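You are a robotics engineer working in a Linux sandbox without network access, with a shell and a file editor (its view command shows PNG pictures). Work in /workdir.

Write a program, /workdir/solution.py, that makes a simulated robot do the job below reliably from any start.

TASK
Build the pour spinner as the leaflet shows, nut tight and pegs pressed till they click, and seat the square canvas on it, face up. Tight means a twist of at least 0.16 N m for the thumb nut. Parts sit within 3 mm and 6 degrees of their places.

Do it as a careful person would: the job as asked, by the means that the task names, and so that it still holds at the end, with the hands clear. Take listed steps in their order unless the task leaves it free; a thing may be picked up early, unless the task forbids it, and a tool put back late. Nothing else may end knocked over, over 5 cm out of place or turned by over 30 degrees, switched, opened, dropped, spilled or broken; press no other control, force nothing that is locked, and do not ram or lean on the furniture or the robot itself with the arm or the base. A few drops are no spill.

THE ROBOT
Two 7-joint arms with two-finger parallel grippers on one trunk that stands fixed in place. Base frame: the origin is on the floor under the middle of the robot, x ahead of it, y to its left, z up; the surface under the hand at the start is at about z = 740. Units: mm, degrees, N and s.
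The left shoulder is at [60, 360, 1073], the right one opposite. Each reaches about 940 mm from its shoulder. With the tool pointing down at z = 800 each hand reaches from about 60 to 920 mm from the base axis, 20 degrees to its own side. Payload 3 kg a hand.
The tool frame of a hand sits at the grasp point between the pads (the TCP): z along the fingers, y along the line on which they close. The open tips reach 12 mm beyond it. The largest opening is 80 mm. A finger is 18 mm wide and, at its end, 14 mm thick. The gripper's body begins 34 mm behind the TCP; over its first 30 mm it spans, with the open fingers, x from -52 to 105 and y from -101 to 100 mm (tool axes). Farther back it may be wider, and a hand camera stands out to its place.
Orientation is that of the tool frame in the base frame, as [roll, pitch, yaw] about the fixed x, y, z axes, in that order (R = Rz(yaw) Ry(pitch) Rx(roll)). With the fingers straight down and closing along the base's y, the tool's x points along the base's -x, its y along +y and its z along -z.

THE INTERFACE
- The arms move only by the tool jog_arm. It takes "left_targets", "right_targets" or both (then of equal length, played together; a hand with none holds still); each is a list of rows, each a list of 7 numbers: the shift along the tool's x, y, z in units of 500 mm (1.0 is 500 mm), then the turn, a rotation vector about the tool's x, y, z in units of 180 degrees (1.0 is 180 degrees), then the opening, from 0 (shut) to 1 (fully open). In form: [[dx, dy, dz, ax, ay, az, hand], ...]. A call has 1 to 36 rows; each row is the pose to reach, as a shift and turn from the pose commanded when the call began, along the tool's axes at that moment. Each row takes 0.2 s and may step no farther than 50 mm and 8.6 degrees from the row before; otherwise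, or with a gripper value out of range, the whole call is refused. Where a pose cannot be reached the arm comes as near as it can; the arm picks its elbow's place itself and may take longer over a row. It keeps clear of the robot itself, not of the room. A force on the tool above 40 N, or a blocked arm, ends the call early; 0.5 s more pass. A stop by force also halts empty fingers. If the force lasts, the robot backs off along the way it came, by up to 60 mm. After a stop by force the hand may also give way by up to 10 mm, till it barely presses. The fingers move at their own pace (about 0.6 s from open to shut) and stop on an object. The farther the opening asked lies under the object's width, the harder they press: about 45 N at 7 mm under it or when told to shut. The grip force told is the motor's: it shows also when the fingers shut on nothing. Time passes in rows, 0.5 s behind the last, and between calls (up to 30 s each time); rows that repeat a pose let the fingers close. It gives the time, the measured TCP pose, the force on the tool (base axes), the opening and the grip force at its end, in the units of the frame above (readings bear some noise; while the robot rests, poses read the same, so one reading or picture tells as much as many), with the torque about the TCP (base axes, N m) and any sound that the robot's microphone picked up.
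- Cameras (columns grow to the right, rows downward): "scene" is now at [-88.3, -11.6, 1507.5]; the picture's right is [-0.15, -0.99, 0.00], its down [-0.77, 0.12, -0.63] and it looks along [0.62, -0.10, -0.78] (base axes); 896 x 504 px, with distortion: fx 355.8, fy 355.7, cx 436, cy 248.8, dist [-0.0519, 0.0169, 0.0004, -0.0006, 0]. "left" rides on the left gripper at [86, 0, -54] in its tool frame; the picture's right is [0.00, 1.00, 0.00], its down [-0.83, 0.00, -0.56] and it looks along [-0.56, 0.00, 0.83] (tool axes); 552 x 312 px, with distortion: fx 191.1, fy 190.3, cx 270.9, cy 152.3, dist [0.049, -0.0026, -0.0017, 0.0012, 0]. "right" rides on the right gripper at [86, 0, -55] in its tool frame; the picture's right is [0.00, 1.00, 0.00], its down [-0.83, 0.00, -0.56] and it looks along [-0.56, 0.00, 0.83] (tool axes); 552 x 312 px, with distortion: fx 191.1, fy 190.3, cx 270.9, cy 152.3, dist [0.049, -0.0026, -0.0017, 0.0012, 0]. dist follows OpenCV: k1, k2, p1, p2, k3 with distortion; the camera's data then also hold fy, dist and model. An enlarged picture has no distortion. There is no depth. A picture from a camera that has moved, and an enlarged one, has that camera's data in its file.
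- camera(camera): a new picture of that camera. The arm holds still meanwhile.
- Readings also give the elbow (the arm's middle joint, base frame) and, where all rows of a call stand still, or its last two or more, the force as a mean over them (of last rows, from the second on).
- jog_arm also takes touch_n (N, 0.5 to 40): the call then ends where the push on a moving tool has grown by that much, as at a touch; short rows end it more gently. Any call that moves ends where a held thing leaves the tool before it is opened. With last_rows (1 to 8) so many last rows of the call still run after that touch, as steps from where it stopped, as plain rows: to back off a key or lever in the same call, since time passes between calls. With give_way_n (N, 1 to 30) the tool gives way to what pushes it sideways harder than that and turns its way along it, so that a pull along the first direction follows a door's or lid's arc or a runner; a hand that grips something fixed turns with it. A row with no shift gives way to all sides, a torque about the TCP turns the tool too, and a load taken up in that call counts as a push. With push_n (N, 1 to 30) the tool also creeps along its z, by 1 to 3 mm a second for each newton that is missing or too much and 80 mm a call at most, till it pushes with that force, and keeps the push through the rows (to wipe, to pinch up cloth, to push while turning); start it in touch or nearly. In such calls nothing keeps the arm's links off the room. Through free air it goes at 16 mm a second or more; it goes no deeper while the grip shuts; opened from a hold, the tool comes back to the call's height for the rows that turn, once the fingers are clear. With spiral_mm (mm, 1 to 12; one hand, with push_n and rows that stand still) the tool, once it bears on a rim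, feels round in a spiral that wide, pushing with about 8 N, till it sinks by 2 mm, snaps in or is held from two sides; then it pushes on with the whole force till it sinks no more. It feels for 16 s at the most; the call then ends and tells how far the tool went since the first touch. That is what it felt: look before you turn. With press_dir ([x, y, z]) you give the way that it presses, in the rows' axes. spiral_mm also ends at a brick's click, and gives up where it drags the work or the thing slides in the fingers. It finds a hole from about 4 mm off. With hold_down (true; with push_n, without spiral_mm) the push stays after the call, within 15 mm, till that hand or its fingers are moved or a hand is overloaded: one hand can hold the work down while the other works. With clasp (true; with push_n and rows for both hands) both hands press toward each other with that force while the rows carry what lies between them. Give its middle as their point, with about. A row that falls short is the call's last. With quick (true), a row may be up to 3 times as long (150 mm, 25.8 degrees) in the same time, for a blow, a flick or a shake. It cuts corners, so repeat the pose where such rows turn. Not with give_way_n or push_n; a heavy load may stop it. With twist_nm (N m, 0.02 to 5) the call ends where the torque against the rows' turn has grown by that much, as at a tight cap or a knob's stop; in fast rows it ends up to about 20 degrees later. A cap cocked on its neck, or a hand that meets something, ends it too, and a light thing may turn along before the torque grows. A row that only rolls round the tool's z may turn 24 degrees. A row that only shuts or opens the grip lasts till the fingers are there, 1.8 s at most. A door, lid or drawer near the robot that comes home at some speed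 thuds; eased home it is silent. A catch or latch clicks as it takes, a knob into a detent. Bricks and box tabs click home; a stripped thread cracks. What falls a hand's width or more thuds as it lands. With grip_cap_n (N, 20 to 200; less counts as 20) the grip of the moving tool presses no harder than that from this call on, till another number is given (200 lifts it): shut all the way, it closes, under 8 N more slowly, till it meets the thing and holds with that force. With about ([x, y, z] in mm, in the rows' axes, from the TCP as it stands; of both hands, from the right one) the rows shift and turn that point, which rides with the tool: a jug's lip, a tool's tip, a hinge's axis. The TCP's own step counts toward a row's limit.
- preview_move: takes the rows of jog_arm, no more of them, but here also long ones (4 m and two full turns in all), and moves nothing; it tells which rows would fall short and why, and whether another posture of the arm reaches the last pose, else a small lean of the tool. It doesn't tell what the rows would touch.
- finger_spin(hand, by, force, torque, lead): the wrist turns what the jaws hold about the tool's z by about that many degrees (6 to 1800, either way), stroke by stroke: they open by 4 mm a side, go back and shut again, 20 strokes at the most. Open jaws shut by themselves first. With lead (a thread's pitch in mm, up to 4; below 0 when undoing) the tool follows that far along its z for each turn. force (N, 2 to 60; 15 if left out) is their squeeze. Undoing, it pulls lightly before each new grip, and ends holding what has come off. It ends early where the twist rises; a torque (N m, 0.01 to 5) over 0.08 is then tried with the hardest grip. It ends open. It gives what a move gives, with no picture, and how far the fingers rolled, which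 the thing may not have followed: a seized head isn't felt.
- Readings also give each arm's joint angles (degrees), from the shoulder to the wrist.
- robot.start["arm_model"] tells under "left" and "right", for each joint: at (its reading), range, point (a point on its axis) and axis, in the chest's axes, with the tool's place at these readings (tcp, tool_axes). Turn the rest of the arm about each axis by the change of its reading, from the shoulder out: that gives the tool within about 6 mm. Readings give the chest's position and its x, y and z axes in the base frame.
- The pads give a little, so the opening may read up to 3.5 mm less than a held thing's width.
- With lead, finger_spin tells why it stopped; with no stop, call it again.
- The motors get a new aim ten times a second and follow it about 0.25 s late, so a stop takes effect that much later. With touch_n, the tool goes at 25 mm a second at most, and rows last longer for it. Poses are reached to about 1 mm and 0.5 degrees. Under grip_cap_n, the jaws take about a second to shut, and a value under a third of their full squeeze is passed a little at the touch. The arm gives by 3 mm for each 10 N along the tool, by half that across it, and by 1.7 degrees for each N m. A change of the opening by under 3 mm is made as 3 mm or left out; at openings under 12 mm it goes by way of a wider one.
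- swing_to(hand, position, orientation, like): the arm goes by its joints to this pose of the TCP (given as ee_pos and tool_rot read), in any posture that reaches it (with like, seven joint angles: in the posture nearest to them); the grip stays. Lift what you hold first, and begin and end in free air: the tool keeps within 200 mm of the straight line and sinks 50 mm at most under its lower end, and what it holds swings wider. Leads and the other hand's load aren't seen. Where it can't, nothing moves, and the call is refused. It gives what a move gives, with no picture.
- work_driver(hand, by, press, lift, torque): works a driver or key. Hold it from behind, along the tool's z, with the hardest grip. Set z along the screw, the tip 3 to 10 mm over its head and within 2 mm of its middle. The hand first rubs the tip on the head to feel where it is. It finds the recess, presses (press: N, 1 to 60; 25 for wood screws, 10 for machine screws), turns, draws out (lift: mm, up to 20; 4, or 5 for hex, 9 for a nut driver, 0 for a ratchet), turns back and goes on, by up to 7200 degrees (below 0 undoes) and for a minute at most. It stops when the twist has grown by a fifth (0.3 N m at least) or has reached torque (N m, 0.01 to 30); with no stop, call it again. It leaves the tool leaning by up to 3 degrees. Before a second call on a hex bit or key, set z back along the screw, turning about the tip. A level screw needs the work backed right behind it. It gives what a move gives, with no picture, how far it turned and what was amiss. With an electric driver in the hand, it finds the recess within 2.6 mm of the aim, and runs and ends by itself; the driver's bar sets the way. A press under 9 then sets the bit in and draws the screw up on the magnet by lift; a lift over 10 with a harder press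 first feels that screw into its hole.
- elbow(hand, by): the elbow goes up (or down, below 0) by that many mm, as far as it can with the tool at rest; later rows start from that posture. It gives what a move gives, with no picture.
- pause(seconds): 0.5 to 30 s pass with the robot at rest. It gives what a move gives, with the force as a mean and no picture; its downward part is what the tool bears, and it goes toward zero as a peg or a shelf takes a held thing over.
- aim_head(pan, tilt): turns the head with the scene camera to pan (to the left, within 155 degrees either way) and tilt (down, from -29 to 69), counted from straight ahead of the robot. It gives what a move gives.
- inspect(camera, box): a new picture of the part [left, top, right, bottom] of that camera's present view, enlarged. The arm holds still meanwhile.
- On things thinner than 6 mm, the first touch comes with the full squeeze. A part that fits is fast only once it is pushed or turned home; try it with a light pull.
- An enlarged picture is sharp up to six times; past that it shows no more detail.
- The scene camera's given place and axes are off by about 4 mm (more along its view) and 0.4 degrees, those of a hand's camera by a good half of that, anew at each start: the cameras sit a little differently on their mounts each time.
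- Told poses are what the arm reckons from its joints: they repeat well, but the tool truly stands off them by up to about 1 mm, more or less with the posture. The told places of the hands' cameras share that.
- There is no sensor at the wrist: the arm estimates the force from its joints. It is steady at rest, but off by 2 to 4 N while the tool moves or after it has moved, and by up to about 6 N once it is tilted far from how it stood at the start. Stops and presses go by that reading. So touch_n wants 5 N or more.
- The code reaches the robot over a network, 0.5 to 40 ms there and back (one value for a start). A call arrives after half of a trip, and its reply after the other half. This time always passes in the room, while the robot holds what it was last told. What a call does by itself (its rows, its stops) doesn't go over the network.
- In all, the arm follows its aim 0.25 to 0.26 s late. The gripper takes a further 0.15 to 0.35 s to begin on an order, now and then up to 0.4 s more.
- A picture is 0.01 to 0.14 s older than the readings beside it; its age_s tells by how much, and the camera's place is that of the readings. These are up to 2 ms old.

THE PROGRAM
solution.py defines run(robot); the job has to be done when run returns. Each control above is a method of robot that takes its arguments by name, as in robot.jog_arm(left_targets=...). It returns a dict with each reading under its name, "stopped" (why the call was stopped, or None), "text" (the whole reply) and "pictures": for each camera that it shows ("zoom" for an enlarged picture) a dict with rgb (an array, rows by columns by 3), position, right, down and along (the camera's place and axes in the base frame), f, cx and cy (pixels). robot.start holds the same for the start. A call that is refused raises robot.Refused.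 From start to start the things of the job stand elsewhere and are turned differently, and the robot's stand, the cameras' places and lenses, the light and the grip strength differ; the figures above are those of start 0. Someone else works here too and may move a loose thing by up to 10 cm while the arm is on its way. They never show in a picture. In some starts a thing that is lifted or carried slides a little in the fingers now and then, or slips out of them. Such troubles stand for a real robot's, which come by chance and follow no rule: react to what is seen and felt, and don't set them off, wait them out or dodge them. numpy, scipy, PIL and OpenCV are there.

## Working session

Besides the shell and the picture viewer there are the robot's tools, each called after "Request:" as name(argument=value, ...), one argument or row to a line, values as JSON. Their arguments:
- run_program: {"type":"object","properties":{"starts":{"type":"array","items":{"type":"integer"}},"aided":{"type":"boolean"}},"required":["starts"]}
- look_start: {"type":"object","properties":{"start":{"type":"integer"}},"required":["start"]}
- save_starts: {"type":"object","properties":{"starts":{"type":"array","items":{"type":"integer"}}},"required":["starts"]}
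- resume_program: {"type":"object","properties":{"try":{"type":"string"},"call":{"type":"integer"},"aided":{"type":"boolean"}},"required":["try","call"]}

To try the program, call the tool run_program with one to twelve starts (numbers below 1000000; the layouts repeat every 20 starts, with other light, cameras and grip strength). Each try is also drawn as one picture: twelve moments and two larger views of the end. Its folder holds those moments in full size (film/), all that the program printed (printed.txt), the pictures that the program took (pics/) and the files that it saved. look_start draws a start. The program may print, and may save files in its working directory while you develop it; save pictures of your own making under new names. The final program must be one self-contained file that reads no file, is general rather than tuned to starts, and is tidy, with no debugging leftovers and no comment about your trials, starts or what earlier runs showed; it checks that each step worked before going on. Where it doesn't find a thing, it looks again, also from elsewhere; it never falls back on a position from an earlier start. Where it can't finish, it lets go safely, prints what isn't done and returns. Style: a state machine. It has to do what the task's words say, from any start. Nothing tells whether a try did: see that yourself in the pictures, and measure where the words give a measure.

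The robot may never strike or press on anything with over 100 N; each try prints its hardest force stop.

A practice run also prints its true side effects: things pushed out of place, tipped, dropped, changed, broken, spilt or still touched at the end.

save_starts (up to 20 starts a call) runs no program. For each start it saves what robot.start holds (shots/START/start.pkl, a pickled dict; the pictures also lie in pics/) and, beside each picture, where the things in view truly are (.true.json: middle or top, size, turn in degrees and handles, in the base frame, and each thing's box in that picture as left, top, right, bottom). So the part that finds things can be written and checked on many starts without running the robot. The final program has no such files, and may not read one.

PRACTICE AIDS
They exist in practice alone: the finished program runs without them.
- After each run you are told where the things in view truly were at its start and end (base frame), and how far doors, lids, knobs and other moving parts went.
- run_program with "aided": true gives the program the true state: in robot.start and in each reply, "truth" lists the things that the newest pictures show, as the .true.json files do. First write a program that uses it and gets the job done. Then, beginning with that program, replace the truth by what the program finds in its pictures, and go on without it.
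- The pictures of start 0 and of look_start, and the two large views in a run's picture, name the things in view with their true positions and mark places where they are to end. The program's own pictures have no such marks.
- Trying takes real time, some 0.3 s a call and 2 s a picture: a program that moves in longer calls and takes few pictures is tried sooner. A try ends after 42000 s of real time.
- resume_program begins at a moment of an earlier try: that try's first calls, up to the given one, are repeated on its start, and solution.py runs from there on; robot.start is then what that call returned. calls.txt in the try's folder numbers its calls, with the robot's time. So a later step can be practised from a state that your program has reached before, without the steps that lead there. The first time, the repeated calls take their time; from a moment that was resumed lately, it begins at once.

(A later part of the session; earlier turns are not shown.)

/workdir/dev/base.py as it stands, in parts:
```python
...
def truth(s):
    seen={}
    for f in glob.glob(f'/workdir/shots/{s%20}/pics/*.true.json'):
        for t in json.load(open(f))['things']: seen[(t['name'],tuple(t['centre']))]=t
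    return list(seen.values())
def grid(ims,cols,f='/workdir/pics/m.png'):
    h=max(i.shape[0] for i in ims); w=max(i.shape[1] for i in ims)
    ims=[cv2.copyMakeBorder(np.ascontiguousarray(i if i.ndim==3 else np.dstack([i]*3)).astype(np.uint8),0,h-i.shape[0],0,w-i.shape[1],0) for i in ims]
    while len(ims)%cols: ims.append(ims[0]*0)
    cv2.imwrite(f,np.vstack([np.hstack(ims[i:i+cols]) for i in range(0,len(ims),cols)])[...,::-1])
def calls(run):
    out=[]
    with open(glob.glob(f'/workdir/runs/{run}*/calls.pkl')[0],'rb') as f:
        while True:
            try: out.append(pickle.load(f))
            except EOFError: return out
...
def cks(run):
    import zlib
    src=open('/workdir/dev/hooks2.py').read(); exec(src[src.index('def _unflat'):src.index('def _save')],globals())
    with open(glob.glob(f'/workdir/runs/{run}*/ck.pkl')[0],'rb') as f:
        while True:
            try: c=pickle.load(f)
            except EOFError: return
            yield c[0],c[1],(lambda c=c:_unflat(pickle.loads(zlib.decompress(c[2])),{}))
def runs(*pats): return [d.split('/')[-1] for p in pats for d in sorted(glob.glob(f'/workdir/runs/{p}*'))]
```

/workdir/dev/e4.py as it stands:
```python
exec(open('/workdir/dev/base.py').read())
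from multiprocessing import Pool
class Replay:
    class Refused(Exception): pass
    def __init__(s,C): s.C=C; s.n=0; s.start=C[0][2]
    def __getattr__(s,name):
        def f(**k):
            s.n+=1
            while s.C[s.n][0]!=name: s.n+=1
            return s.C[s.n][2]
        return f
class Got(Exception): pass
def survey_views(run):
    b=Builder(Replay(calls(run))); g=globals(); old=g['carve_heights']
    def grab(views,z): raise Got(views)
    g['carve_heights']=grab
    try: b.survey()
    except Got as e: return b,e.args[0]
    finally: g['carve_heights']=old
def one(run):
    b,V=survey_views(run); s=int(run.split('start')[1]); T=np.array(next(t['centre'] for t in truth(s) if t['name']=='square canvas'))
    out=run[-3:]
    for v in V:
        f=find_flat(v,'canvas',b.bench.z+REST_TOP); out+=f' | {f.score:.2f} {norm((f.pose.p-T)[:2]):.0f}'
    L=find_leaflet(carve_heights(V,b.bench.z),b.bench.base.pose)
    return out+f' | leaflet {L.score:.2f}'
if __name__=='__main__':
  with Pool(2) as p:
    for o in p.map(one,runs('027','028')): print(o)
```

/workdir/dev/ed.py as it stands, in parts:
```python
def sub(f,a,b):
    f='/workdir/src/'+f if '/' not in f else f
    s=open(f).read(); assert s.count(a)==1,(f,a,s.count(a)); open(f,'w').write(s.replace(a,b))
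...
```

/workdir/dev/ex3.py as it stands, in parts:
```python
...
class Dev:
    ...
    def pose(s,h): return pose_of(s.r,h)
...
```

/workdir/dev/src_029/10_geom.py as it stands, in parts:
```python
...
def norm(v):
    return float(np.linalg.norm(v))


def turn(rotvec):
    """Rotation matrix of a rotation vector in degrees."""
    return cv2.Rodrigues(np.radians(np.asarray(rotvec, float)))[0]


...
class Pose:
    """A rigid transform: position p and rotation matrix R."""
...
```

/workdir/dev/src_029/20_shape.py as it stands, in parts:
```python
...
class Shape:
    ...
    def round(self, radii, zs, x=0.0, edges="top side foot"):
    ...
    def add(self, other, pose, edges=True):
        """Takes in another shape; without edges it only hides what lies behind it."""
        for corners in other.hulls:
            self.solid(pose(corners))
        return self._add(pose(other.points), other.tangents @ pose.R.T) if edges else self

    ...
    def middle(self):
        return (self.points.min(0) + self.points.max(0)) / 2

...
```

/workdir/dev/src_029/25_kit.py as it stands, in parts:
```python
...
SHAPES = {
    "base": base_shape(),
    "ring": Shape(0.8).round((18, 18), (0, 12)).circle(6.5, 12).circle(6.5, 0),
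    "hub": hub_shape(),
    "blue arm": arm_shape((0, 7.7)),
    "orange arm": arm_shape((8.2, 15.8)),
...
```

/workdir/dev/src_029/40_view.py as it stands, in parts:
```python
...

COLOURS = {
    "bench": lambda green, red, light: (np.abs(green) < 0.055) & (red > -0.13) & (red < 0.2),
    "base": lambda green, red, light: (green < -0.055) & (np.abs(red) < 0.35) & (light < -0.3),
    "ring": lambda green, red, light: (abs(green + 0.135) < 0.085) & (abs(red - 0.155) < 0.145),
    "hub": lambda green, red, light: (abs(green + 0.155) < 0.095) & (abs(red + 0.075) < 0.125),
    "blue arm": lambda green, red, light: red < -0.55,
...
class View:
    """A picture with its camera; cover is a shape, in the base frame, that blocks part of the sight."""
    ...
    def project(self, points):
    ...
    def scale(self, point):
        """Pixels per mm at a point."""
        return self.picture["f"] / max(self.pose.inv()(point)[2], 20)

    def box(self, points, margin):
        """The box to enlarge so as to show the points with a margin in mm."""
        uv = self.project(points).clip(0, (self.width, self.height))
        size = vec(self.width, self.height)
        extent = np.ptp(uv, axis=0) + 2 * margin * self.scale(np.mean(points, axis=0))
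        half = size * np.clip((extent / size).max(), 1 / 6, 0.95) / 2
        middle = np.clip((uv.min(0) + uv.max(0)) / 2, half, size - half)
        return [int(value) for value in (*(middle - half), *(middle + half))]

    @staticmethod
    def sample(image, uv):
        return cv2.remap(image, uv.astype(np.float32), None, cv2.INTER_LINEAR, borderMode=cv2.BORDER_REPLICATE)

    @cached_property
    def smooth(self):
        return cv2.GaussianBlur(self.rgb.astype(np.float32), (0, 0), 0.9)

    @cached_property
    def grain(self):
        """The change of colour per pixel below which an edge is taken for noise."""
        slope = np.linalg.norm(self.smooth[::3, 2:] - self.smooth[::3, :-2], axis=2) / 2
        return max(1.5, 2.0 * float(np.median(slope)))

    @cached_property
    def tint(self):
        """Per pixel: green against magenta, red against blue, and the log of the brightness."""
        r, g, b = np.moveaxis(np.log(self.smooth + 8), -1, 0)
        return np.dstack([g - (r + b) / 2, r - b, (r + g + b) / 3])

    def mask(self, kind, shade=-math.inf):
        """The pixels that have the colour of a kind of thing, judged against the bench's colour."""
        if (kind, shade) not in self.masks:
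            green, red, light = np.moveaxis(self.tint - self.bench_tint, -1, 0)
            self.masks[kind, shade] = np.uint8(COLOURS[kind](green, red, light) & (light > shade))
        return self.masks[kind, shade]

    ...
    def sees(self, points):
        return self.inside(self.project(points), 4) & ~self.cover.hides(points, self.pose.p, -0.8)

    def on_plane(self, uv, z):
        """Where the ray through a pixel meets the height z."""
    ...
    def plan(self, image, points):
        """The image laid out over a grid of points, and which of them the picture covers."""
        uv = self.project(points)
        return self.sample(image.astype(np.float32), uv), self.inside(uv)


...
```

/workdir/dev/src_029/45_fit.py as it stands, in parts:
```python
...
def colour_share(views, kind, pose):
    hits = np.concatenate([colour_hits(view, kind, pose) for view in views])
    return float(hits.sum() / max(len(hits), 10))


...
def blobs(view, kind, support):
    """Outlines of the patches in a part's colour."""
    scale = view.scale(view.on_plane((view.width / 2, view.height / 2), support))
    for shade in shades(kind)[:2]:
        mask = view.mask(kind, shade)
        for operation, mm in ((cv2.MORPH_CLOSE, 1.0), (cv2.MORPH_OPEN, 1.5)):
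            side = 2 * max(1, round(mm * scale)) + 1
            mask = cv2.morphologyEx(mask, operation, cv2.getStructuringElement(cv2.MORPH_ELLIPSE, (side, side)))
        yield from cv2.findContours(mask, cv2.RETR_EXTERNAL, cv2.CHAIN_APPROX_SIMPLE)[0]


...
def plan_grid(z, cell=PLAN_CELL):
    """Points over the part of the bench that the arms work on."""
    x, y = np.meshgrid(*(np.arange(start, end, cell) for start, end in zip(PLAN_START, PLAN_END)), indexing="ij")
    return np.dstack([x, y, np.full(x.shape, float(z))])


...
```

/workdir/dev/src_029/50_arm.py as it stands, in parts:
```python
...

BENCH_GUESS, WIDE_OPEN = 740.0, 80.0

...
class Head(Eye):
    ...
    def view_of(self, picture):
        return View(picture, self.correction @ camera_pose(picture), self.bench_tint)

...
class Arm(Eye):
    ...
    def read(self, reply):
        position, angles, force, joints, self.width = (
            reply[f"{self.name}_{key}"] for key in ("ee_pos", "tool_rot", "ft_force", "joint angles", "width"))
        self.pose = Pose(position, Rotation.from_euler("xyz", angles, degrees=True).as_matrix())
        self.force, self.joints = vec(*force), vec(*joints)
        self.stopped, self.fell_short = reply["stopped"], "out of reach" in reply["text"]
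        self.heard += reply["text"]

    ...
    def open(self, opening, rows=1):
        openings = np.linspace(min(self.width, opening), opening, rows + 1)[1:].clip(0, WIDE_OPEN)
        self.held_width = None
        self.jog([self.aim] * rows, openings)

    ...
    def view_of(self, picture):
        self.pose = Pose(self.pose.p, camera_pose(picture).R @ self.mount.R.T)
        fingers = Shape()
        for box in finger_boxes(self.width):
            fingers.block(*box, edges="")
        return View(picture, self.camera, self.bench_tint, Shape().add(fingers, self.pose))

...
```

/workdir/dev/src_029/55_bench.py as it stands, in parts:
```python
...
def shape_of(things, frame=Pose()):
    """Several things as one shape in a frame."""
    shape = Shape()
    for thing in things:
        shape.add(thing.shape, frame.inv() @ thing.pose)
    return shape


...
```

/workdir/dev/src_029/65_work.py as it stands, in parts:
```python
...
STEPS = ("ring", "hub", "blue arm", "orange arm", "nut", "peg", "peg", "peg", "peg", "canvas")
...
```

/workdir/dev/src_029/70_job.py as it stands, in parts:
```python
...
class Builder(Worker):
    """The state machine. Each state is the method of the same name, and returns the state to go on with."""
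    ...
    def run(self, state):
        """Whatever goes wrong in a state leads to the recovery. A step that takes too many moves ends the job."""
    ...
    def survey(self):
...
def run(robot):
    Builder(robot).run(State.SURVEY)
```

Request:
run_program(
  starts=[10,11,12,13,14,15,16,17,18,19],
  aided=false,
)

```text
start 10: the program ran to its end; ended at 929 s after 555 calls; force stops 0; side effects: none; picture: runs/029_start10/film.png
truly, at the start (base frame, mm): thrust ring middle [476.0, 211.0, 746.0], turned 91.0 degrees; slotted hub middle [472.0, -135.0, 754.0], turned 108.0 degrees; blue spinner arm middle [646.0, 87.0, 753.0], turned 1.0 degrees; orange spinner arm middle [615.0, 189.0, 753.0], turned 164.0 degrees; square canvas middle [597.0, -287.0, 783.0], turned -99.0 degrees; thumb nut middle [412.0, 28.0, 747.0], turned 131.0 degrees; canvas peg middle [474.0, -1.0, 752.0], turned 176.0 degrees; canvas peg middle [715.0, 0.0, 752.0], turned -63.0 degrees; canvas peg middle [511.0, 78.0, 752.0], turned 89.0 degrees; canvas peg middle [737.0, -152.0, 752.0], turned 109.0 degrees; long whisk middle [635.0, 283.0, 841.0], turned -90.0 degrees; red-tipped battery middle [635.0, 335.0, 771.0], turned -90.0 degrees; whisk holder middle [635.0, 330.0, 814.0], turned -90.0 degrees; green mixing beaker middle [510.0, 370.0, 779.0], turned -90.0 degrees; red-tipped battery middle [635.0, 380.0, 771.0], turned -90.0 degrees; battery cap middle [510.0, 285.0, 752.0], turned -90.0 degrees
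truly, at the end (base frame, mm): thrust ring middle [476.0, 211.0, 746.0], turned 91.0 degrees; slotted hub middle [472.0, -135.0, 754.0], turned 108.0 degrees; blue spinner arm middle [646.0, 87.0, 753.0], turned 1.0 degrees; orange spinner arm middle [615.0, 189.0, 753.0], turned 164.0 degrees; square canvas middle [597.0, -287.0, 783.0], turned -99.0 degrees; thumb nut middle [412.0, 28.0, 747.0], turned 131.0 degrees; canvas peg middle [474.0, -1.0, 752.0], turned 176.0 degrees; canvas peg middle [715.0, 0.0, 752.0], turned -63.0 degrees; canvas peg middle [511.0, 78.0, 752.0], turned 89.0 degrees; canvas peg middle [737.0, -152.0, 752.0], turned 109.0 degrees; green mixing beaker middle [510.0, 370.0, 779.0], turned -90.0 degrees; mixer stand base middle [595.0, 524.0, 764.0], turned -90.0 degrees; mixer arm middle [485.0, 684.0, 750.0], turned -90.0 degrees; long whisk middle [635.0, 283.0, 841.0], turned -90.0 degrees; battery cap middle [510.0, 285.0, 752.0], turned -90.0 degrees; red-tipped battery middle [635.0, 380.0, 771.0], turned -90.0 degrees
Not fitted: ring, hub, blue arm, orange arm, nut, peg, peg, peg, peg, canvas. Last trouble: a ring is not to be found.

start 11: the program ran to its end; ended at 1136 s after 605 calls; force stops 0; side effects: none; picture: runs/029_start11/film.png
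truly, at the start (base frame, mm): thrust ring middle [314.0, 48.0, 746.0], turned 63.0 degrees; slotted hub middle [442.0, -27.0, 754.0], turned -71.0 degrees; blue spinner arm middle [644.0, 113.0, 753.0], turned 152.0 degrees; orange spinner arm middle [682.0, 229.0, 753.0], turned -180.0 degrees; square canvas middle [616.0, -299.0, 783.0], turned -81.0 degrees; thumb nut middle [686.0, -187.0, 747.0], turned 38.0 degrees; canvas peg middle [548.0, -142.0, 752.0], turned -82.0 degrees; canvas peg middle [432.0, 98.0, 752.0], turned 77.0 degrees; canvas peg middle [365.0, -149.0, 752.0], turned 158.0 degrees; canvas peg middle [479.0, -174.0, 752.0], turned 63.0 degrees; canvas rest middle [616.0, -299.0, 757.0], turned -81.0 degrees; long whisk middle [635.0, 283.0, 841.0], turned -90.0 degrees; battery cap middle [510.0, 285.0, 752.0], turned -90.0 degrees; green mixing beaker middle [510.0, 370.0, 779.0], turned -90.0 degrees; whisk holder middle [635.0, 330.0, 814.0], turned -90.0 degrees; red-tipped battery middle [635.0, 335.0, 771.0], turned -90.0 degrees
truly, at the end (base frame, mm): slotted hub middle [609.0, -40.0, 790.0], turned -45.0 degrees; blue spinner arm middle [609.0, -40.0, 805.0], turned -45.0 degrees; orange spinner arm middle [609.0, -40.0, 805.0], turned 45.0 degrees; square canvas middle [610.0, -40.0, 837.0], turned -90.0 degrees; thumb nut middle [609.0, -40.0, 817.0], turned 171.0 degrees; canvas peg middle [671.0, 22.0, 823.0], turned -159.0 degrees; canvas peg middle [671.0, -103.0, 823.0], turned 118.0 degrees; canvas peg middle [548.0, 22.0, 823.0], turned -46.0 degrees; canvas peg middle [547.0, -102.0, 823.0], turned 39.0 degrees; green mixing beaker middle [510.0, 370.0, 779.0], turned -90.0 degrees; mixer stand base middle [595.0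, 525.0, 764.0], turned -90.0 degrees; mixer arm middle [485.0, 684.0, 750.0], turned -90.0 degrees; long whisk middle [635.0, 283.0, 841.0], turned -90.0 degrees; battery cap middle [510.0, 285.0, 752.0], turned -90.0 degrees; red-tipped battery middle [635.0, 380.0, 771.0], turned -90.0 degrees; red-tipped battery middle [635.0, 335.0, 771.0], turned -90.0 degrees

start 12: the program ran to its end; ended at 778 s after 422 calls; force stops 0; side effects: none; picture: runs/029_start12/film.png
truly, at the start (base frame, mm): thrust ring middle [456.0, -307.0, 746.0], turned -151.0 degrees; slotted hub middle [538.0, -257.0, 754.0], turned -143.0 degrees; blue spinner arm middle [404.0, -109.0, 753.0], turned 162.0 degrees; orange spinner arm middle [645.0, 63.0, 753.0], turned -11.0 degrees; square canvas middle [652.0, -410.0, 783.0], turned -96.0 degrees; thumb nut middle [697.0, -16.0, 747.0], turned -148.0 degrees; canvas peg middle [582.0, -5.0, 752.0], turned 52.0 degrees; canvas peg middle [431.0, 12.0, 752.0], turned -126.0 degrees; canvas peg middle [636.0, -269.0, 752.0], turned -92.0 degrees; canvas peg middle [411.0, -371.0, 752.0], turned 87.0 degrees; long whisk middle [685.0, 183.0, 841.0], turned -90.0 degrees; canvas rest middle [652.0, -410.0, 757.0], turned -96.0 degrees; battery cap middle [560.0, 185.0, 752.0], turned -90.0 degrees; spinner base middle [660.0, -140.0, 780.0], turned -90.0 degrees; whisk holder middle [685.0, 230.0, 814.0], turned -90.0 degrees; red-tipped battery middle [685.0, 235.0, 771.0], turned -90.0 degrees
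truly, at the end (base frame, mm): thrust ring middle [660.0, -139.0, 770.0], turned -104.0 degrees; slotted hub middle [660.0, -139.0, 790.0], turned 135.0 degrees; blue spinner arm middle [660.0, -139.0, 805.0], turned 135.0 degrees; orange spinner arm middle [660.0, -139.0, 805.0], turned -135.0 degrees; square canvas middle [660.0, -139.0, 837.0], turned -90.0 degrees; thumb nut middle [660.0, -140.0, 817.0], turned -103.0 degrees; canvas peg middle [722.0, -201.0, 823.0], turned 133.0 degrees; canvas peg middle [722.0, -77.0, 823.0], turned -141.0 degrees; canvas peg middle [597.0, -78.0, 823.0], turned 110.0 degrees; mixer arm middle [535.0, 584.0, 750.0], turned -90.0 degrees; green mixing beaker middle [560.0, 270.0, 779.0], turned -90.0 degrees; mixer stand base middle [645.0, 425.0, 764.0], turned -90.0 degrees; canvas rest middle [652.0, -410.0, 757.0], turned -96.0 degrees

start 13: the program ran to its end; ended at 808 s after 418 calls; force stops 0; side effects: none; picture: runs/029_start13/film.png
truly, at the start (base frame, mm): thrust ring middle [378.0, -117.0, 746.0], turned 20.0 degrees; slotted hub middle [463.0, -31.0, 754.0], turned -21.0 degrees; blue spinner arm middle [656.0, 103.0, 753.0], turned -4.0 degrees; orange spinner arm middle [609.0, 183.0, 753.0], turned 171.0 degrees; square canvas middle [664.0, -285.0, 783.0], turned -80.0 degrees; thumb nut middle [443.0, 247.0, 747.0], turned 39.0 degrees; canvas peg middle [520.0, 70.0, 752.0], turned 170.0 degrees; canvas peg middle [408.0, 45.0, 752.0], turned -79.0 degrees; canvas peg middle [467.0, 133.0, 752.0], turned -81.0 degrees; canvas peg middle [497.0, -96.0, 752.0], turned -83.0 degrees; long whisk middle [635.0, 283.0, 841.0], turned -90.0 degrees; battery cap middle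 [510.0, 285.0, 752.0], turned -90.0 degrees; canvas rest middle [664.0, -285.0, 757.0], turned -80.0 degrees; whisk holder middle [635.0, 330.0, 814.0], turned -90.0 degrees; red-tipped battery middle [635.0, 335.0, 771.0], turned -90.0 degrees; green mixing beaker middle [510.0, 370.0, 779.0], turned -90.0 degrees
truly, at the end (base frame, mm): thrust ring middle [610.0, -40.0, 770.0], turned 67.0 degrees; slotted hub middle [610.0, -40.0, 790.0], turned -45.0 degrees; blue spinner arm middle [610.0, -40.0, 805.0], turned 134.0 degrees; orange spinner arm middle [610.0, -40.0, 805.0], turned 45.0 degrees; square canvas middle [610.0, -40.0, 837.0], turned -90.0 degrees; thumb nut middle [610.0, -40.0, 817.0], turned 130.0 degrees; canvas peg middle [548.0, -101.0, 823.0], turned -69.0 degrees; canvas peg middle [549.0, 23.0, 823.0], turned -41.0 degrees; canvas peg middle [673.0, 22.0, 823.0], turned -145.0 degrees; canvas peg middle [672.0, -102.0, 823.0], turned 125.0 degrees; green mixing beaker middle [510.0, 370.0, 779.0], turned -90.0 degrees; mixer stand base middle [595.0, 524.0, 764.0], turned -90.0 degrees; mixer arm middle [485.0, 684.0, 750.0], turned -90.0 degrees; long whisk middle [635.0, 283.0, 841.0], turned -90.0 degrees; battery cap middle [510.0, 285.0, 752.0], turned -90.0 degrees; red-tipped battery middle [635.0, 380.0, 771.0], turned -90.0 degrees

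start 14: the program ran to its end; ended at 712 s after 369 calls; force stops 0; side effects: none; picture: runs/029_start14/film.png
truly, at the start (base frame, mm): thrust ring middle [431.0, 68.0, 746.0], turned 113.0 degrees; slotted hub middle [537.0, -253.0, 754.0], turned -11.0 degrees; blue spinner arm middle [526.0, -92.0, 753.0], turned -75.0 degrees; orange spinner arm middle [618.0, 53.0, 753.0], turned 5.0 degrees; square canvas middle [692.0, -290.0, 783.0], turned -90.0 degrees; thumb nut middle [544.0, -398.0, 747.0], turned -67.0 degrees; canvas peg middle [545.0, 149.0, 752.0], turned -165.0 degrees; canvas peg middle [769.0, -60.0, 752.0], turned 149.0 degrees; canvas peg middle [485.0, -373.0, 752.0], turned 31.0 degrees; canvas peg middle [473.0, -279.0, 752.0], turned -100.0 degrees; long whisk middle [685.0, 233.0, 841.0], turned -90.0 degrees; battery cap middle [560.0, 235.0, 752.0], turned -90.0 degrees; green mixing beaker middle [560.0, 320.0, 779.0], turned -90.0 degrees; red-tipped battery middle [685.0, 285.0, 771.0], turned -90.0 degrees; whisk holder middle [685.0, 280.0, 814.0], turned -90.0 degrees; red-tipped battery middle [685.0, 330.0, 771.0], turned -90.0 degrees
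truly, at the end (base frame, mm): thrust ring middle [660.0, -90.0, 770.0], turned 143.0 degrees; slotted hub middle [660.0, -89.0, 790.0], turned 45.0 degrees; blue spinner arm middle [660.0, -89.0, 805.0], turned 135.0 degrees; orange spinner arm middle [660.0, -89.0, 805.0], turned 45.0 degrees; square canvas middle [660.0, -89.0, 837.0], turned -90.0 degrees; thumb nut middle [660.0, -90.0, 817.0], turned 68.0 degrees; canvas peg middle [598.0, -151.0, 823.0], turned 63.0 degrees; canvas peg middle [722.0, -27.0, 823.0], turned 13.0 degrees; canvas peg middle [722.0, -152.0, 823.0], turned 174.0 degrees; canvas peg middle [598.0, -27.0, 823.0], turned -15.0 degrees; mixer arm middle [535.0, 634.0, 750.0], turned -90.0 degrees; green mixing beaker middle [560.0, 320.0, 779.0], turned -90.0 degrees; mixer stand base middle [645.0, 475.0, 764.0], turned -90.0 degrees; battery cap middle [560.0, 235.0, 752.0], turned -90.0 degrees

start 15: the program ran to its end; ended at 759 s after 399 calls; force stops 0; side effects: none; picture: runs/029_start15/film.png
truly, at the start (base frame, mm): thrust ring middle [406.0, 90.0, 746.0], turned -30.0 degrees; slotted hub middle [378.0, -213.0, 754.0], turned 142.0 degrees; blue spinner arm middle [625.0, 86.0, 753.0], turned -1.0 degrees; orange spinner arm middle [642.0, 209.0, 753.0], turned -8.0 degrees; square canvas middle [642.0, -299.0, 783.0], turned -98.0 degrees; thumb nut middle [462.0, -279.0, 747.0], turned 165.0 degrees; canvas peg middle [452.0, -8.0, 752.0], turned 18.0 degrees; canvas peg middle [551.0, 140.0, 752.0], turned -16.0 degrees; canvas peg middle [539.0, -163.0, 752.0], turned 129.0 degrees; canvas peg middle [485.0, -132.0, 752.0], turned 129.0 degrees; long whisk middle [635.0, 283.0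, 841.0], turned -90.0 degrees; red-tipped battery middle [635.0, 335.0, 771.0], turned -90.0 degrees; whisk holder middle [635.0, 330.0, 814.0], turned -90.0 degrees; battery cap middle [510.0, 285.0, 752.0], turned -90.0 degrees; green mixing beaker middle [510.0, 370.0, 779.0], turned -90.0 degrees; red-tipped battery middle [635.0, 380.0, 771.0], turned -90.0 degrees
truly, at the end (base frame, mm): thrust ring middle [610.0, -40.0, 770.0], turned -1.0 degrees; slotted hub middle [610.0, -40.0, 790.0], turned 134.0 degrees; blue spinner arm middle [610.0, -40.0, 805.0], turned -45.0 degrees; orange spinner arm middle [610.0, -40.0, 805.0], turned 44.0 degrees; square canvas middle [610.0, -40.0, 837.0], turned -91.0 degrees; thumb nut middle [610.0, -40.0, 817.0], turned -74.0 degrees; canvas peg middle [548.0, 22.0, 823.0], turned 123.0 degrees; canvas peg middle [673.0, 21.0, 823.0], turned -111.0 degrees; canvas peg middle [546.0, -101.0, 823.0], turned 29.0 degrees; canvas peg middle [672.0, -103.0, 823.0], turned 123.0 degrees; green mixing beaker middle [510.0, 370.0, 779.0], turned -90.0 degrees; mixer stand base middle [595.0, 524.0, 764.0], turned -90.0 degrees; mixer arm middle [485.0, 684.0, 750.0], turned -90.0 degrees; long whisk middle [635.0, 283.0, 841.0], turned -90.0 degrees; battery cap middle [510.0, 285.0, 752.0], turned -90.0 degrees; red-tipped battery middle [635.0, 380.0, 771.0], turned -90.0 degrees

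start 16: the program ran to its end; ended at 749 s after 389 calls; force stops 0; side effects: none; picture: runs/029_start16/film.png
truly, at the start (base frame, mm): thrust ring middle [530.0, 213.0, 746.0], turned -34.0 degrees; slotted hub middle [403.0, -209.0, 754.0], turned -175.0 degrees; blue spinner arm middle [595.0, 104.0, 753.0], turned -5.0 degrees; orange spinner arm middle [621.0, 159.0, 753.0], turned 2.0 degrees; square canvas middle [638.0, -299.0, 783.0], turned -98.0 degrees; thumb nut middle [524.0, -145.0, 747.0], turned 121.0 degrees; canvas peg middle [502.0, 14.0, 752.0], turned 138.0 degrees; canvas peg middle [607.0, 219.0, 752.0], turned 159.0 degrees; canvas peg middle [477.0, -62.0, 752.0], turned 150.0 degrees; canvas peg middle [420.0, -18.0, 752.0], turned -75.0 degrees; long whisk middle [635.0, 283.0, 841.0], turned -90.0 degrees; canvas rest middle [638.0, -299.0, 757.0], turned -98.0 degrees; battery cap middle [510.0, 285.0, 752.0], turned -90.0 degrees; red-tipped battery middle [635.0, 335.0, 771.0], turned -90.0 degrees; whisk holder middle [635.0, 330.0, 814.0], turned -90.0 degrees; green mixing beaker middle [510.0, 370.0, 779.0], turned -90.0 degrees
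truly, at the end (base frame, mm): thrust ring middle [610.0, -40.0, 770.0], turned -49.0 degrees; slotted hub middle [610.0, -40.0, 790.0], turned 135.0 degrees; blue spinner arm middle [611.0, -40.0, 805.0], turned -45.0 degrees; orange spinner arm middle [611.0, -40.0, 805.0], turned -135.0 degrees; square canvas middle [611.0, -40.0, 837.0], turned -90.0 degrees; thumb nut middle [610.0, -40.0, 817.0], turned -138.0 degrees; canvas peg middle [672.0, 23.0, 823.0], turned 152.0 degrees; canvas peg middle [673.0, -102.0, 823.0], turned 117.0 degrees; canvas peg middle [549.0, 22.0, 823.0], turned -117.0 degrees; canvas peg middle [549.0, -102.0, 823.0], turned -144.0 degrees; green mixing beaker middle [510.0, 370.0, 779.0], turned -90.0 degrees; mixer stand base middle [595.0, 524.0, 764.0], turned -90.0 degrees; mixer arm middle [485.0, 684.0, 750.0], turned -90.0 degrees; long whisk middle [635.0, 283.0, 841.0], turned -90.0 degrees; battery cap middle [510.0, 285.0, 752.0], turned -90.0 degrees; red-tipped battery middle [635.0, 380.0, 771.0], turned -90.0 degrees

start 17: the program ran to its end; ended at 1217 s after 541 calls; force stops 0; side effects: none; picture: runs/029_start17/film.png
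truly, at the start (base frame, mm): thrust ring middle [399.0, 107.0, 746.0], turned -52.0 degrees; slotted hub middle [487.0, -195.0, 754.0], turned -102.0 degrees; blue spinner arm middle [745.0, -26.0, 753.0], turned 89.0 degrees; orange spinner arm middle [649.0, 140.0, 753.0], turned 10.0 degrees; square canvas middle [634.0, -283.0, 783.0], turned -88.0 degrees; thumb nut middle [464.0, -39.0, 747.0], turned 29.0 degrees; canvas peg middle [428.0, 213.0, 752.0], turned -70.0 degrees; canvas peg middle [582.0, 75.0, 752.0], turned 117.0 degrees; canvas peg middle [454.0, 111.0, 752.0], turned 85.0 degrees; canvas peg middle [320.0, -206.0, 752.0], turned -168.0 degrees; long whisk middle [635.0, 283.0, 841.0], turned -90.0 degrees; red-tipped battery middle [635.0, 335.0, 771.0], turned -90.0 degrees; canvas rest middle [634.0, -283.0, 757.0], turned -88.0 degrees; whisk holder middle [635.0, 330.0, 814.0], turned -90.0 degrees; battery cap middle [510.0, 285.0, 752.0], turned -90.0 degrees; green mixing beaker middle [510.0, 370.0, 779.0], turned -90.0 degrees
truly, at the end (base frame, mm): thrust ring middle [610.0, -40.0, 770.0], turned -21.0 degrees; slotted hub middle [610.0, -40.0, 790.0], turned -45.0 degrees; blue spinner arm middle [610.0, -41.0, 805.0], turned 135.0 degrees; orange spinner arm middle [610.0, -41.0, 805.0], turned -136.0 degrees; square canvas middle [611.0, -41.0, 837.0], turned -90.0 degrees; thumb nut middle [610.0, -40.0, 817.0], turned 165.0 degrees; canvas peg middle [549.0, 22.0, 823.0], turned -40.0 degrees; canvas peg middle [547.0, -102.0, 823.0], turned 42.0 degrees; canvas peg middle [672.0, -103.0, 823.0], turned 110.0 degrees; canvas peg middle [672.0, 21.0, 823.0], turned -136.0 degrees; green mixing beaker middle [510.0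, 370.0, 779.0], turned -90.0 degrees; mixer stand base middle [595.0, 524.0, 764.0], turned -90.0 degrees; mixer arm middle [485.0, 684.0, 750.0], turned -90.0 degrees; long whisk middle [635.0, 283.0, 841.0], turned -90.0 degrees; battery cap middle [510.0, 285.0, 752.0], turned -90.0 degrees; red-tipped battery middle [635.0, 380.0, 771.0], turned -90.0 degrees

start 18: the program ran to its end; ended at 980 s after 474 calls; force stops 0; side effects: none; picture: runs/029_start18/film.png
truly, at the start (base frame, mm): thrust ring middle [450.0, -18.0, 746.0], turned -153.0 degrees; slotted hub middle [438.0, 138.0, 754.0], turned -158.0 degrees; blue spinner arm middle [422.0, 218.0, 753.0], turned 6.0 degrees; orange spinner arm middle [720.0, 175.0, 753.0], turned 76.0 degrees; square canvas middle [625.0, -279.0, 783.0], turned -65.0 degrees; thumb nut middle [440.0, -83.0, 747.0], turned 180.0 degrees; canvas peg middle [566.0, 209.0, 752.0], turned -91.0 degrees; canvas peg middle [716.0, 6.0, 752.0], turned 95.0 degrees; canvas peg middle [455.0, 44.0, 752.0], turned 3.0 degrees; canvas peg middle [444.0, -319.0, 752.0], turned -170.0 degrees; long whisk middle [635.0, 283.0, 841.0], turned -90.0 degrees; canvas rest middle [625.0, -279.0, 757.0], turned -65.0 degrees; battery cap middle [510.0, 285.0, 752.0], turned -90.0 degrees; green mixing beaker middle [510.0, 370.0, 779.0], turned -90.0 degrees; whisk holder middle [635.0, 330.0, 814.0], turned -90.0 degrees; red-tipped battery middle [635.0, 335.0, 771.0], turned -90.0 degrees
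truly, at the end (base frame, mm): thrust ring middle [611.0, -40.0, 770.0], turned -153.0 degrees; slotted hub middle [610.0, -39.0, 790.0], turned -135.0 degrees; blue spinner arm middle [611.0, -40.0, 805.0], turned -45.0 degrees; orange spinner arm middle [610.0, -40.0, 805.0], turned 45.0 degrees; square canvas middle [610.0, -40.0, 837.0], turned -91.0 degrees; thumb nut middle [610.0, -40.0, 817.0], turned -82.0 degrees; canvas peg middle [548.0, -102.0, 823.0], turned -94.0 degrees; canvas peg middle [672.0, 22.0, 823.0], turned 53.0 degrees; canvas peg middle [549.0, 22.0, 823.0], turned 142.0 degrees; canvas peg middle [672.0, -103.0, 823.0], turned -49.0 degrees; green mixing beaker middle [510.0, 370.0, 779.0], turned -90.0 degrees; mixer stand base middle [595.0, 524.0, 764.0], turned -90.0 degrees; mixer arm middle [485.0, 684.0, 750.0], turned -90.0 degrees; long whisk middle [635.0, 283.0, 841.0], turned -90.0 degrees; battery cap middle [510.0, 285.0, 752.0], turned -90.0 degrees; red-tipped battery middle [635.0, 380.0, 771.0], turned -90.0 degrees

start 19: the program ran to its end; ended at 1156 s after 604 calls; force stops 0; side effects: none; picture: runs/029_start19/film.png
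truly, at the start (base frame, mm): thrust ring middle [383.0, -166.0, 746.0], turned -128.0 degrees; slotted hub middle [546.0, -129.0, 754.0], turned -9.0 degrees; blue spinner arm middle [682.0, 45.0, 753.0], turned -5.0 degrees; orange spinner arm middle [683.0, 136.0, 753.0], turned -165.0 degrees; square canvas middle [618.0, -289.0, 783.0], turned -81.0 degrees; thumb nut middle [444.0, -165.0, 747.0], turned -86.0 degrees; canvas peg middle [480.0, 48.0, 752.0], turned 178.0 degrees; canvas peg middle [487.0, 112.0, 752.0], turned -6.0 degrees; canvas peg middle [502.0, -60.0, 752.0], turned 77.0 degrees; canvas peg middle [398.0, -230.0, 752.0], turned -167.0 degrees; long whisk middle [685.0, 233.0, 841.0], turned -90.0 degrees; battery cap middle [560.0, 235.0, 752.0], turned -90.0 degrees; green mixing beaker middle [560.0, 320.0, 779.0], turned -90.0 degrees; canvas rest middle [618.0, -289.0, 757.0], turned -81.0 degrees; red-tipped battery middle [685.0, 285.0, 771.0], turned -90.0 degrees; whisk holder middle [685.0, 280.0, 814.0], turned -90.0 degrees
truly, at the end (base frame, mm): slotted hub middle [660.0, -90.0, 790.0], turned -47.0 degrees; blue spinner arm middle [660.0, -90.0, 805.0], turned -46.0 degrees; orange spinner arm middle [659.0, -90.0, 805.0], turned 43.0 degrees; square canvas middle [660.0, -89.0, 837.0], turned -92.0 degrees; canvas peg middle [721.0, -154.0, 823.0], turned -83.0 degrees; canvas peg middle [600.0, -27.0, 823.0], turned -45.0 degrees; canvas peg middle [723.0, -30.0, 823.0], turned -62.0 degrees; canvas peg middle [596.0, -150.0, 823.0], turned 125.0 degrees; mixer arm middle [535.0, 634.0, 750.0], turned -90.0 degrees; green mixing beaker middle [560.0, 320.0, 779.0], turned -90.0 degrees; mixer stand base middle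 [645.0, 474.0, 764.0], turned -90.0 degrees; canvas rest middle [618.0, -289.0, 757.0], turned -81.0 degrees
```

```bash
cd /workdir; ls runs/029_start10 runs/029_start10/pics | head -50 | tr '\n' ' '; sed -n '28,42p' runs/029_start10/calls.txt | cut -c1-150; python3 - <<'EOF'
exec(open('/workdir/dev/base.py').read())
F=sorted(glob.glob('runs/029_start10/pics/*.png')); print(len(F))
grid([cv2.resize(cv2.imread(f)[...,::-1],(552,312),interpolation=cv2.INTER_AREA) for f in F[13:19]],2); print(F[13:19])
EOF
```

```text
runs/029_start10: calls.txt film film.png pics printed.txt solution.py  runs/029_start10/pics: 000_left.json 000_left.png 000_right.json 000_right.png 000_scene.json 000_scene.png 004_scene.json 004_scene.png 009_zoom.json 009_zoom.png 010_left.json 010_left.png 013_left.json 013_left.png 018_zoom.json 018_zoom.png 019_right.json 019_right.png 023_right.json 023_right.png 027_zoom.json 027_zoom.png 028_zoom.json 028_zoom.png 031_zoom.json 031_zoom.png 032_zoom.json 032_zoom.png 036_zoom.json 036_zoom.png 040_zoom.json 040_zoom.png 045_zoom.json 045_zoom.png 050_left.json 050_left.png 053_left.json 053_left.png 058_right.json 058_right.png 062_right.json 28 38.2 s jog_arm
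29 39.2 s pause
30 39.3 s inspect
31 48.6 s jog_arm
32 49.6 s pause
33 49.6 s inspect
34 51.9 s jog_arm
35 57.0 s jog_arm
36 58.1 s pause
37 58.1 s inspect
38 59.7 s jog_arm
39 62.3 s jog_arm
40 63.3 s pause
41 63.3 s camera
42 65.5 s jog_arm
166
['runs/029_start10/pics/032_zoom.png', 'runs/029_start10/pics/036_zoom.png', 'runs/029_start10/pics/040_zoom.png', 'runs/029_start10/pics/045_zoom.png', 'runs/029_start10/pics/050_left.png', 'runs/029_start10/pics/053_left.png']
```

View /workdir/pics/m.png

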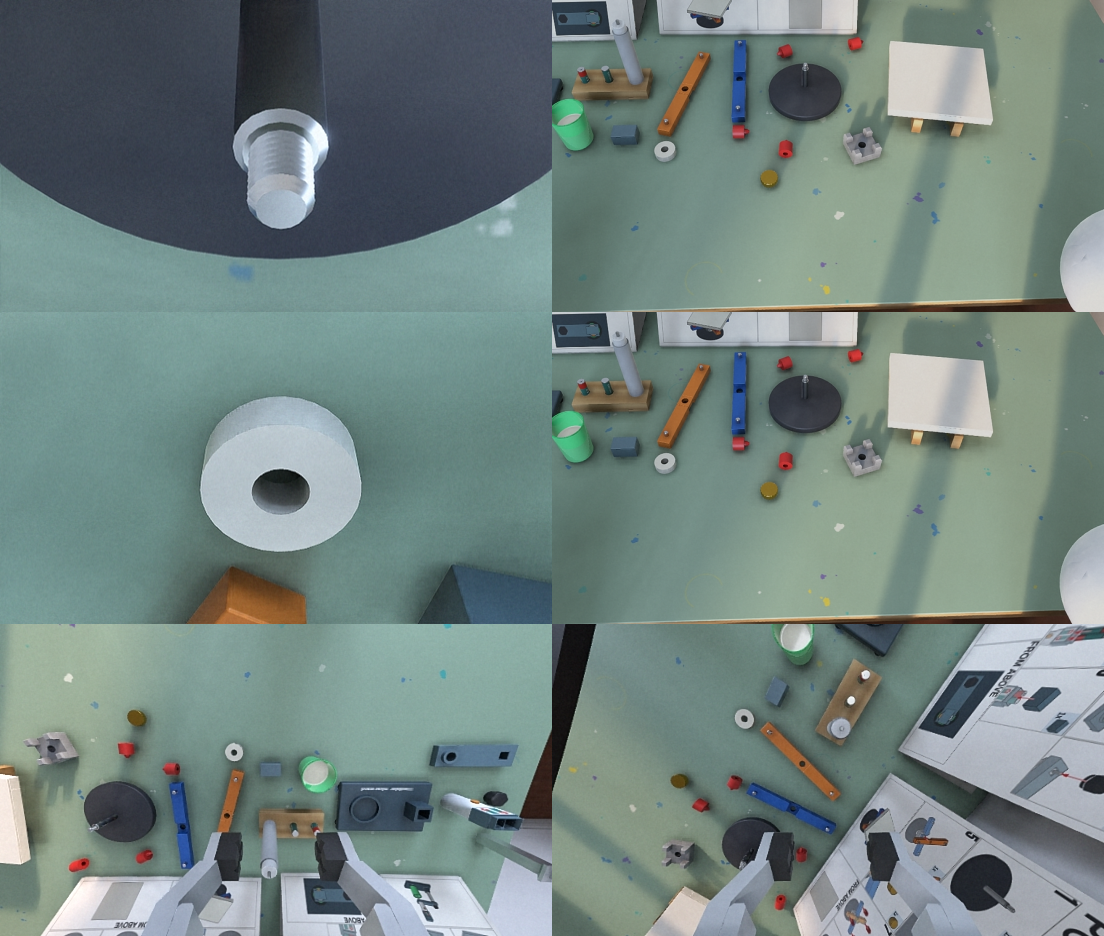

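```bash
cd /workdir && cat runs/029_start10/pics/040_zoom.json | head -c 600; echo; python3 - <<'EOF'
exec(open('/workdir/dev/base.py').read())
def V(n):
    j=json.load(open(f'runs/029_start10/pics/{n}.json')); j['rgb']=cv2.imread(f'runs/029_start10/pics/{n}.png')[...,::-1]; return View(j)
w=V('019_right'); t,s=w.plan(w.tint, plan_grid(BENCH_GUESS)[25:125,70:270]); g=np.median(t[s],0); print('global',g)
v=V('040_zoom'); k=v.width/552; T=lambda x,y:np.median(v.tint[int(y*k)-6:int(y*k)+6,int(x*k)-6:int(x*k)+6].reshape(-1,3),0)-g
for n,p in dict(top=(230,490-312),side=(280,410-312),bench=(120,150),bench2=(450,150),bench3=(280,30)).items(): print(n,T(*p))
EOF
```

```text
{"position": [391.3, 187.4, 864.1], "right": [-0.254, 0.9672, -0.0004], "down": [0.8011, 0.2106, 0.5602], "along": [0.5419, 0.142, -0.8284], "f": 638.7, "cx": 274.5, "cy": 138.0, "age_s": 0.068}
global [ 0.12 -0.09  4.77]
top [-0.11 -0.01  0.53]
side [-0.1  -0.06  0.48]
bench [ 0.01 -0.13  0.16]
bench2 [ 0.02 -0.13  0.07]
bench3 [ 0.01 -0.12  0.25]
```

```bash
cd /workdir; cat > dev/e5.py <<'EOF'
# collects (kind, view, pose) at locate and check
exec(open('/workdir/dev/base.py').read())
import re
from multiprocessing import Pool
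def one(run):
    try: C=calls(run); K=list(cks(run))
    except Exception: return []
    out=[]; seen=Counter()
    for l in open(f'runs/{run}/dev.txt'):
        m=re.match(r'\[(\d+)\]\s+refine_any (locate|check) ([a-z ]+) s=([\d.]+)',l)
        if not m or float(m[4])<.66: continue
        n,kind=int(m[1]),m[3]; seen[m[2],kind]+=1
        if seen[m[2],kind]>1: continue
        p,r=[np.array(x.split(),float) for x in re.findall(r'\[([^\]]*)\]',l)[1:3]]
        b=[c for c in K if c[0]<=n-1][-1][2](); side=C[n][1]['camera']; A=b.fitter if side=='right' else b.helper
        for k in range(n-3,n+1):
            if side+'_ee_pos' in C[k][2]: A.read(C[k][2])
        v=A.view_of(C[n][2]['pictures']['zoom']); v.cover.add(shape_of(b.bench.fitted),Pose(),edges=False); P=Pose(p,turn(r))
        sh=SHAPES[kind]; pts=P(sh.middle+.85*(sh.cloud-sh.middle)); pts=pts[v.sees(pts)]
        T=v.tint-v.bench_tint; uv=v.project(pts).round().astype(int); t=T[uv[:,1],uv[:,0]]
        bl=(abs(T[...,0])<.04)&(abs(T[...,1])<.3)&(T[...,2]>-.6)
        out.append((run[-3:].strip('t'),m[2],kind,float(m[4]),colour_share([v],kind,P),np.median(t,0),bl.mean(),np.median(T[bl],0) if bl.mean()>.02 else np.zeros(3)))
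    return out
with Pool(2) as p: D=sum(p.map(one,runs('021','022','023','025','026','027','028')),[])
pickle.dump(D,open('/tmp/e5.pkl','wb'))
q=lambda x:' '.join(f'{v:+.2f}' for v in np.percentile(x,[0,5,50,95,100]))
for st,kind in product(('locate','check'),STEPS[:6]):
    d=[x for x in D if x[1:3]==(st,kind)]; t=np.array([x[5] for x in d]); b=np.array([x[7] for x in d])
    print(st,kind,len(d),'score',np.percentile([x[3] for x in d],[0,10,50]),'share',np.sort([x[4] for x in d])[:5],'benchpx',np.percentile([x[6] for x in d],[0,50]))
    print('   g',q(t[:,0]),'| r',q(t[:,1]),'| r-local',q(t[:,1]-b[:,1]),'| l',q(t[:,2]))
d=[x for x in D if x[1]=='locate']; b=np.array([x[7] for x in d]); print('bench g',q(b[:,0]),'r',q(b[:,1]),'l',q(b[:,2]))
EOF
python3 dev/e5.py
```

```text
locate ring 78 score [0.92 0.95 0.98] share [0.92 0.98 1.   1.   1.  ] benchpx [0.82 0.87]
   g -0.12 -0.12 -0.11 -0.11 -0.10 | r +0.04 +0.08 +0.10 +0.12 +0.27 | r-local +0.09 +0.10 +0.11 +0.11 +0.12 | l +0.25 +0.33 +0.47 +0.60 +0.75
locate hub 75 score [0.76 0.81 0.85] share [0.85 0.98 0.98 0.99 0.99] benchpx [0.58 0.75]
   g -0.14 -0.14 -0.13 -0.13 -0.12 | r -0.10 -0.09 -0.06 -0.04 +0.01 | r-local -0.08 -0.07 -0.05 -0.04 -0.02 | l -0.41 -0.31 -0.16 -0.01 +0.12
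locate blue arm 74 score [0.74 0.9  0.93] share [0.82 0.82 0.84 0.85 0.85] benchpx [0.5  0.58]
   g -0.19 -0.19 -0.17 -0.13 -0.10 | r -1.12 -1.06 -0.94 -0.87 -0.87 | r-local -1.13 -1.08 -0.92 -0.86 -0.85 | l -0.46 -0.40 -0.24 -0.11 -0.08
locate orange arm 72 score [0.84 0.9  0.94] share [0.66 0.69 0.72 0.72 0.75] benchpx [0.57 0.65]
   g -0.16 -0.13 -0.07 -0.03 -0.00 | r +0.86 +0.93 +1.20 +1.33 +1.39 | r-local +0.87 +0.94 +1.20 +1.30 +1.34 | l -0.32 -0.27 -0.12 +0.04 +0.18
locate nut 70 score [0.73 0.84 0.88] share [0.85 1.   1.   1.   1.  ] benchpx [0.49 0.84]
   g +0.15 +0.18 +0.23 +0.25 +0.26 | r +1.07 +1.14 +1.26 +1.30 +1.31 | r-local +1.08 +1.15 +1.26 +1.30 +1.31 | l -0.68 -0.47 -0.27 -0.12 +0.00
locate peg 73 score [0.84 0.94 0.98] share [0.94 0.96 0.97 0.98 0.99] benchpx [0.47 0.77]
   g -0.71 -0.70 -0.65 -0.58 -0.55 | r +1.02 +1.02 +1.12 +1.22 +1.32 | r-local +1.01 +1.03 +1.12 +1.21 +1.28 | l -1.05 -0.92 -0.59 -0.38 -0.23
check ring 75 score [0.88 0.9  0.92] share [0.99 0.99 1.   1.   1.  ] benchpx [0.03 0.03]
   g -0.12 -0.12 -0.11 -0.11 -0.10 | r +0.04 +0.09 +0.10 +0.11 +0.18 | r-local +0.06 +0.07 +0.09 +0.11 +0.19 | l +0.24 +0.27 +0.38 +0.49 +0.58
check hub 74 score [0.79 0.81 0.85] share [0.89 0.89 0.98 0.99 0.99] benchpx [0.33 0.38]
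   g -0.14 -0.14 -0.14 -0.13 -0.12 | r -0.11 -0.07 -0.06 -0.04 +0.02 | r-local -0.10 -0.07 -0.06 -0.04 +0.01 | l -0.34 -0.29 -0.17 -0.07 +0.02
check blue arm 72 score [0.81 0.84 0.87] share [0.95 0.95 0.96 0.96 0.96] benchpx [0.42 0.49]
   g -0.14 -0.14 -0.13 -0.11 -0.10 | r -1.17 -1.16 -1.11 -1.08 -1.06 | r-local -1.16 -1.15 -1.11 -1.07 -1.05 | l -0.55 -0.43 -0.31 -0.22 -0.15
check orange arm 70 score [0.78 0.84 0.9 ] share [0.96 0.96 0.96 0.97 0.97] benchpx [0.43 0.51]
   g -0.08 -0.08 -0.06 -0.04 -0.02 | r +1.13 +1.17 +1.21 +1.25 +1.36 | r-local +1.12 +1.17 +1.21 +1.25 +1.32 | l -0.35 -0.29 -0.16 -0.02 +0.06
check nut 69 score [0.67 0.8  0.87] share [0.92 0.92 0.93 0.93 0.93] benchpx [0.21 0.3 ]
   g +0.22 +0.22 +0.23 +0.24 +0.24 | r +1.10 +1.17 +1.22 +1.26 +1.28 | r-local +1.10 +1.11 +1.22 +1.27 +1.28 | l -0.60 -0.28 -0.15 -0.01 +0.20
check peg 68 score [0.79 0.95 0.96] share [1. 1. 1. 1. 1.] benchpx [0.62 0.7 ]
   g -0.75 -0.70 -0.67 -0.66 -0.64 | r +1.08 +1.12 +1.16 +1.22 +1.43 | r-local +1.01 +1.13 +1.16 +1.22 +1.35 | l -0.77 -0.70 -0.60 -0.44 -0.34
bench g -0.01 -0.01 +0.00 +0.01 +0.02 r -0.08 -0.03 -0.01 +0.02 +0.17 l -0.30 -0.12 +0.07 +0.24 +0.38
```

```bash
cd /workdir && cat > dev/e6.py <<'EOF'
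# survey replay: what is found against the truth, and the clutter
__name__='x'
exec(open('/workdir/dev/e4.py').read())
NAMES={'thrust ring':'ring','slotted hub':'hub','blue spinner arm':'blue arm','orange spinner arm':'orange arm','thumb nut':'nut','canvas peg':'peg','square canvas':'canvas'}
def one(run):
    b=Builder(Replay(calls(run))); b.survey(); s=int(run.split('start')[1]); L=list(b.bench.loose); bad=[]
    for t in truth(s):
        if t['name'] in NAMES:
            m=[x for x in L if x.kind==NAMES[t['name']] and norm((x.middle-t['centre'])[:2])<12]
            if m: L.remove(m[0])
            else: bad.append('-'+NAMES[t['name']])
    bad+=['+'+x.kind+str(x.middle.round()) for x in L]
    B=b.bench; o=B.grid-B.base.pose.p; zone=(o[...,0]>-300)&(o[...,0]<135)&(o[...,1]>-420)&(o[...,1]<270)
    return run,bad,int(((B.clutter>B.z+1)&zone).sum())
import __main__; __main__.one=one; one.__module__='__main__'
with Pool(2) as p: out=p.map(one,runs(*sys.argv[1:]))
print(len(out),[(o[0][-3:],*o[1:]) for o in out if o[1] or o[2]>20])
EOF
time python3 dev/e6.py 021 025 026 027 028
python3 - <<'EOF'
exec(open('dev/ed.py').read())
sub('40_view.py','''    def mask(self, kind, shade=-math.inf):
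        """The pixels that have the colour of a kind of thing, judged against the bench's colour."""
        if (kind, shade) not in self.masks:
            green, red, light = np.moveaxis(self.tint - self.bench_tint, -1, 0)
''','''    @cached_property
    def colours(self):
        """The tint against that of the bench. The bare bench close by shows how warm the light is at each place."""
        green, red, light = np.moveaxis(self.tint - self.bench_tint, -1, 0)
        bare = cv2.erode(np.float32((np.abs(green) < 0.04) & (np.abs(red) < 0.3) & (light > -0.6)), None)
        side = round(120 * self.scale_at(BENCH_GUESS)) + 1
        warmth, weight = (cv2.blur(image, (side, side)) + 0.1 * image.mean() for image in (bare * red, bare))
        return green, red - warmth / (weight + 2e-4), light

    def mask(self, kind, shade=-math.inf):
        """The pixels that have the colour of a kind of thing."""
        if (kind, shade) not in self.masks:
            green, red, light = self.colours
''')
sub('40_view.py','''    def box(self, points, margin):''','''    def scale_at(self, z):
        """Pixels per mm where the middle of the picture meets a height."""
        return self.scale(self.on_plane((self.width / 2, self.height / 2), z))

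    def box(self, points, margin):''')
sub('45_fit.py','scale = view.scale(view.on_plane((view.width / 2, view.height / 2), support))','scale = view.scale_at(support)')
sub('40_view.py','COLOURS = {','BENCH_GUESS = 740.0\n\nCOLOURS = {')
sub('50_arm.py','BENCH_GUESS, WIDE_OPEN = 740.0, 80.0','WIDE_OPEN = 80.0')
sub('40_view.py','(abs(red - 0.155) < 0.145)','(abs(red - 0.13) < 0.14)')
sub('40_view.py','(abs(red + 0.075) < 0.125)','(abs(red + 0.065) < 0.125)')
EOF
python3 dev/e6.py 021 025 026 027 028
```

```text
60 [('105', ['-ring', '-hub', '+ring[501. 110. 747.]', '+hub[ 424. -270.  755.]'], 0)]
60 [('105', ['-ring', '-hub', '+ring[501. 110. 747.]', '+hub[ 424. -270.  755.]'], 0)]
real	2m6.692s
user	3m53.146s
sys	0m2.251s
```

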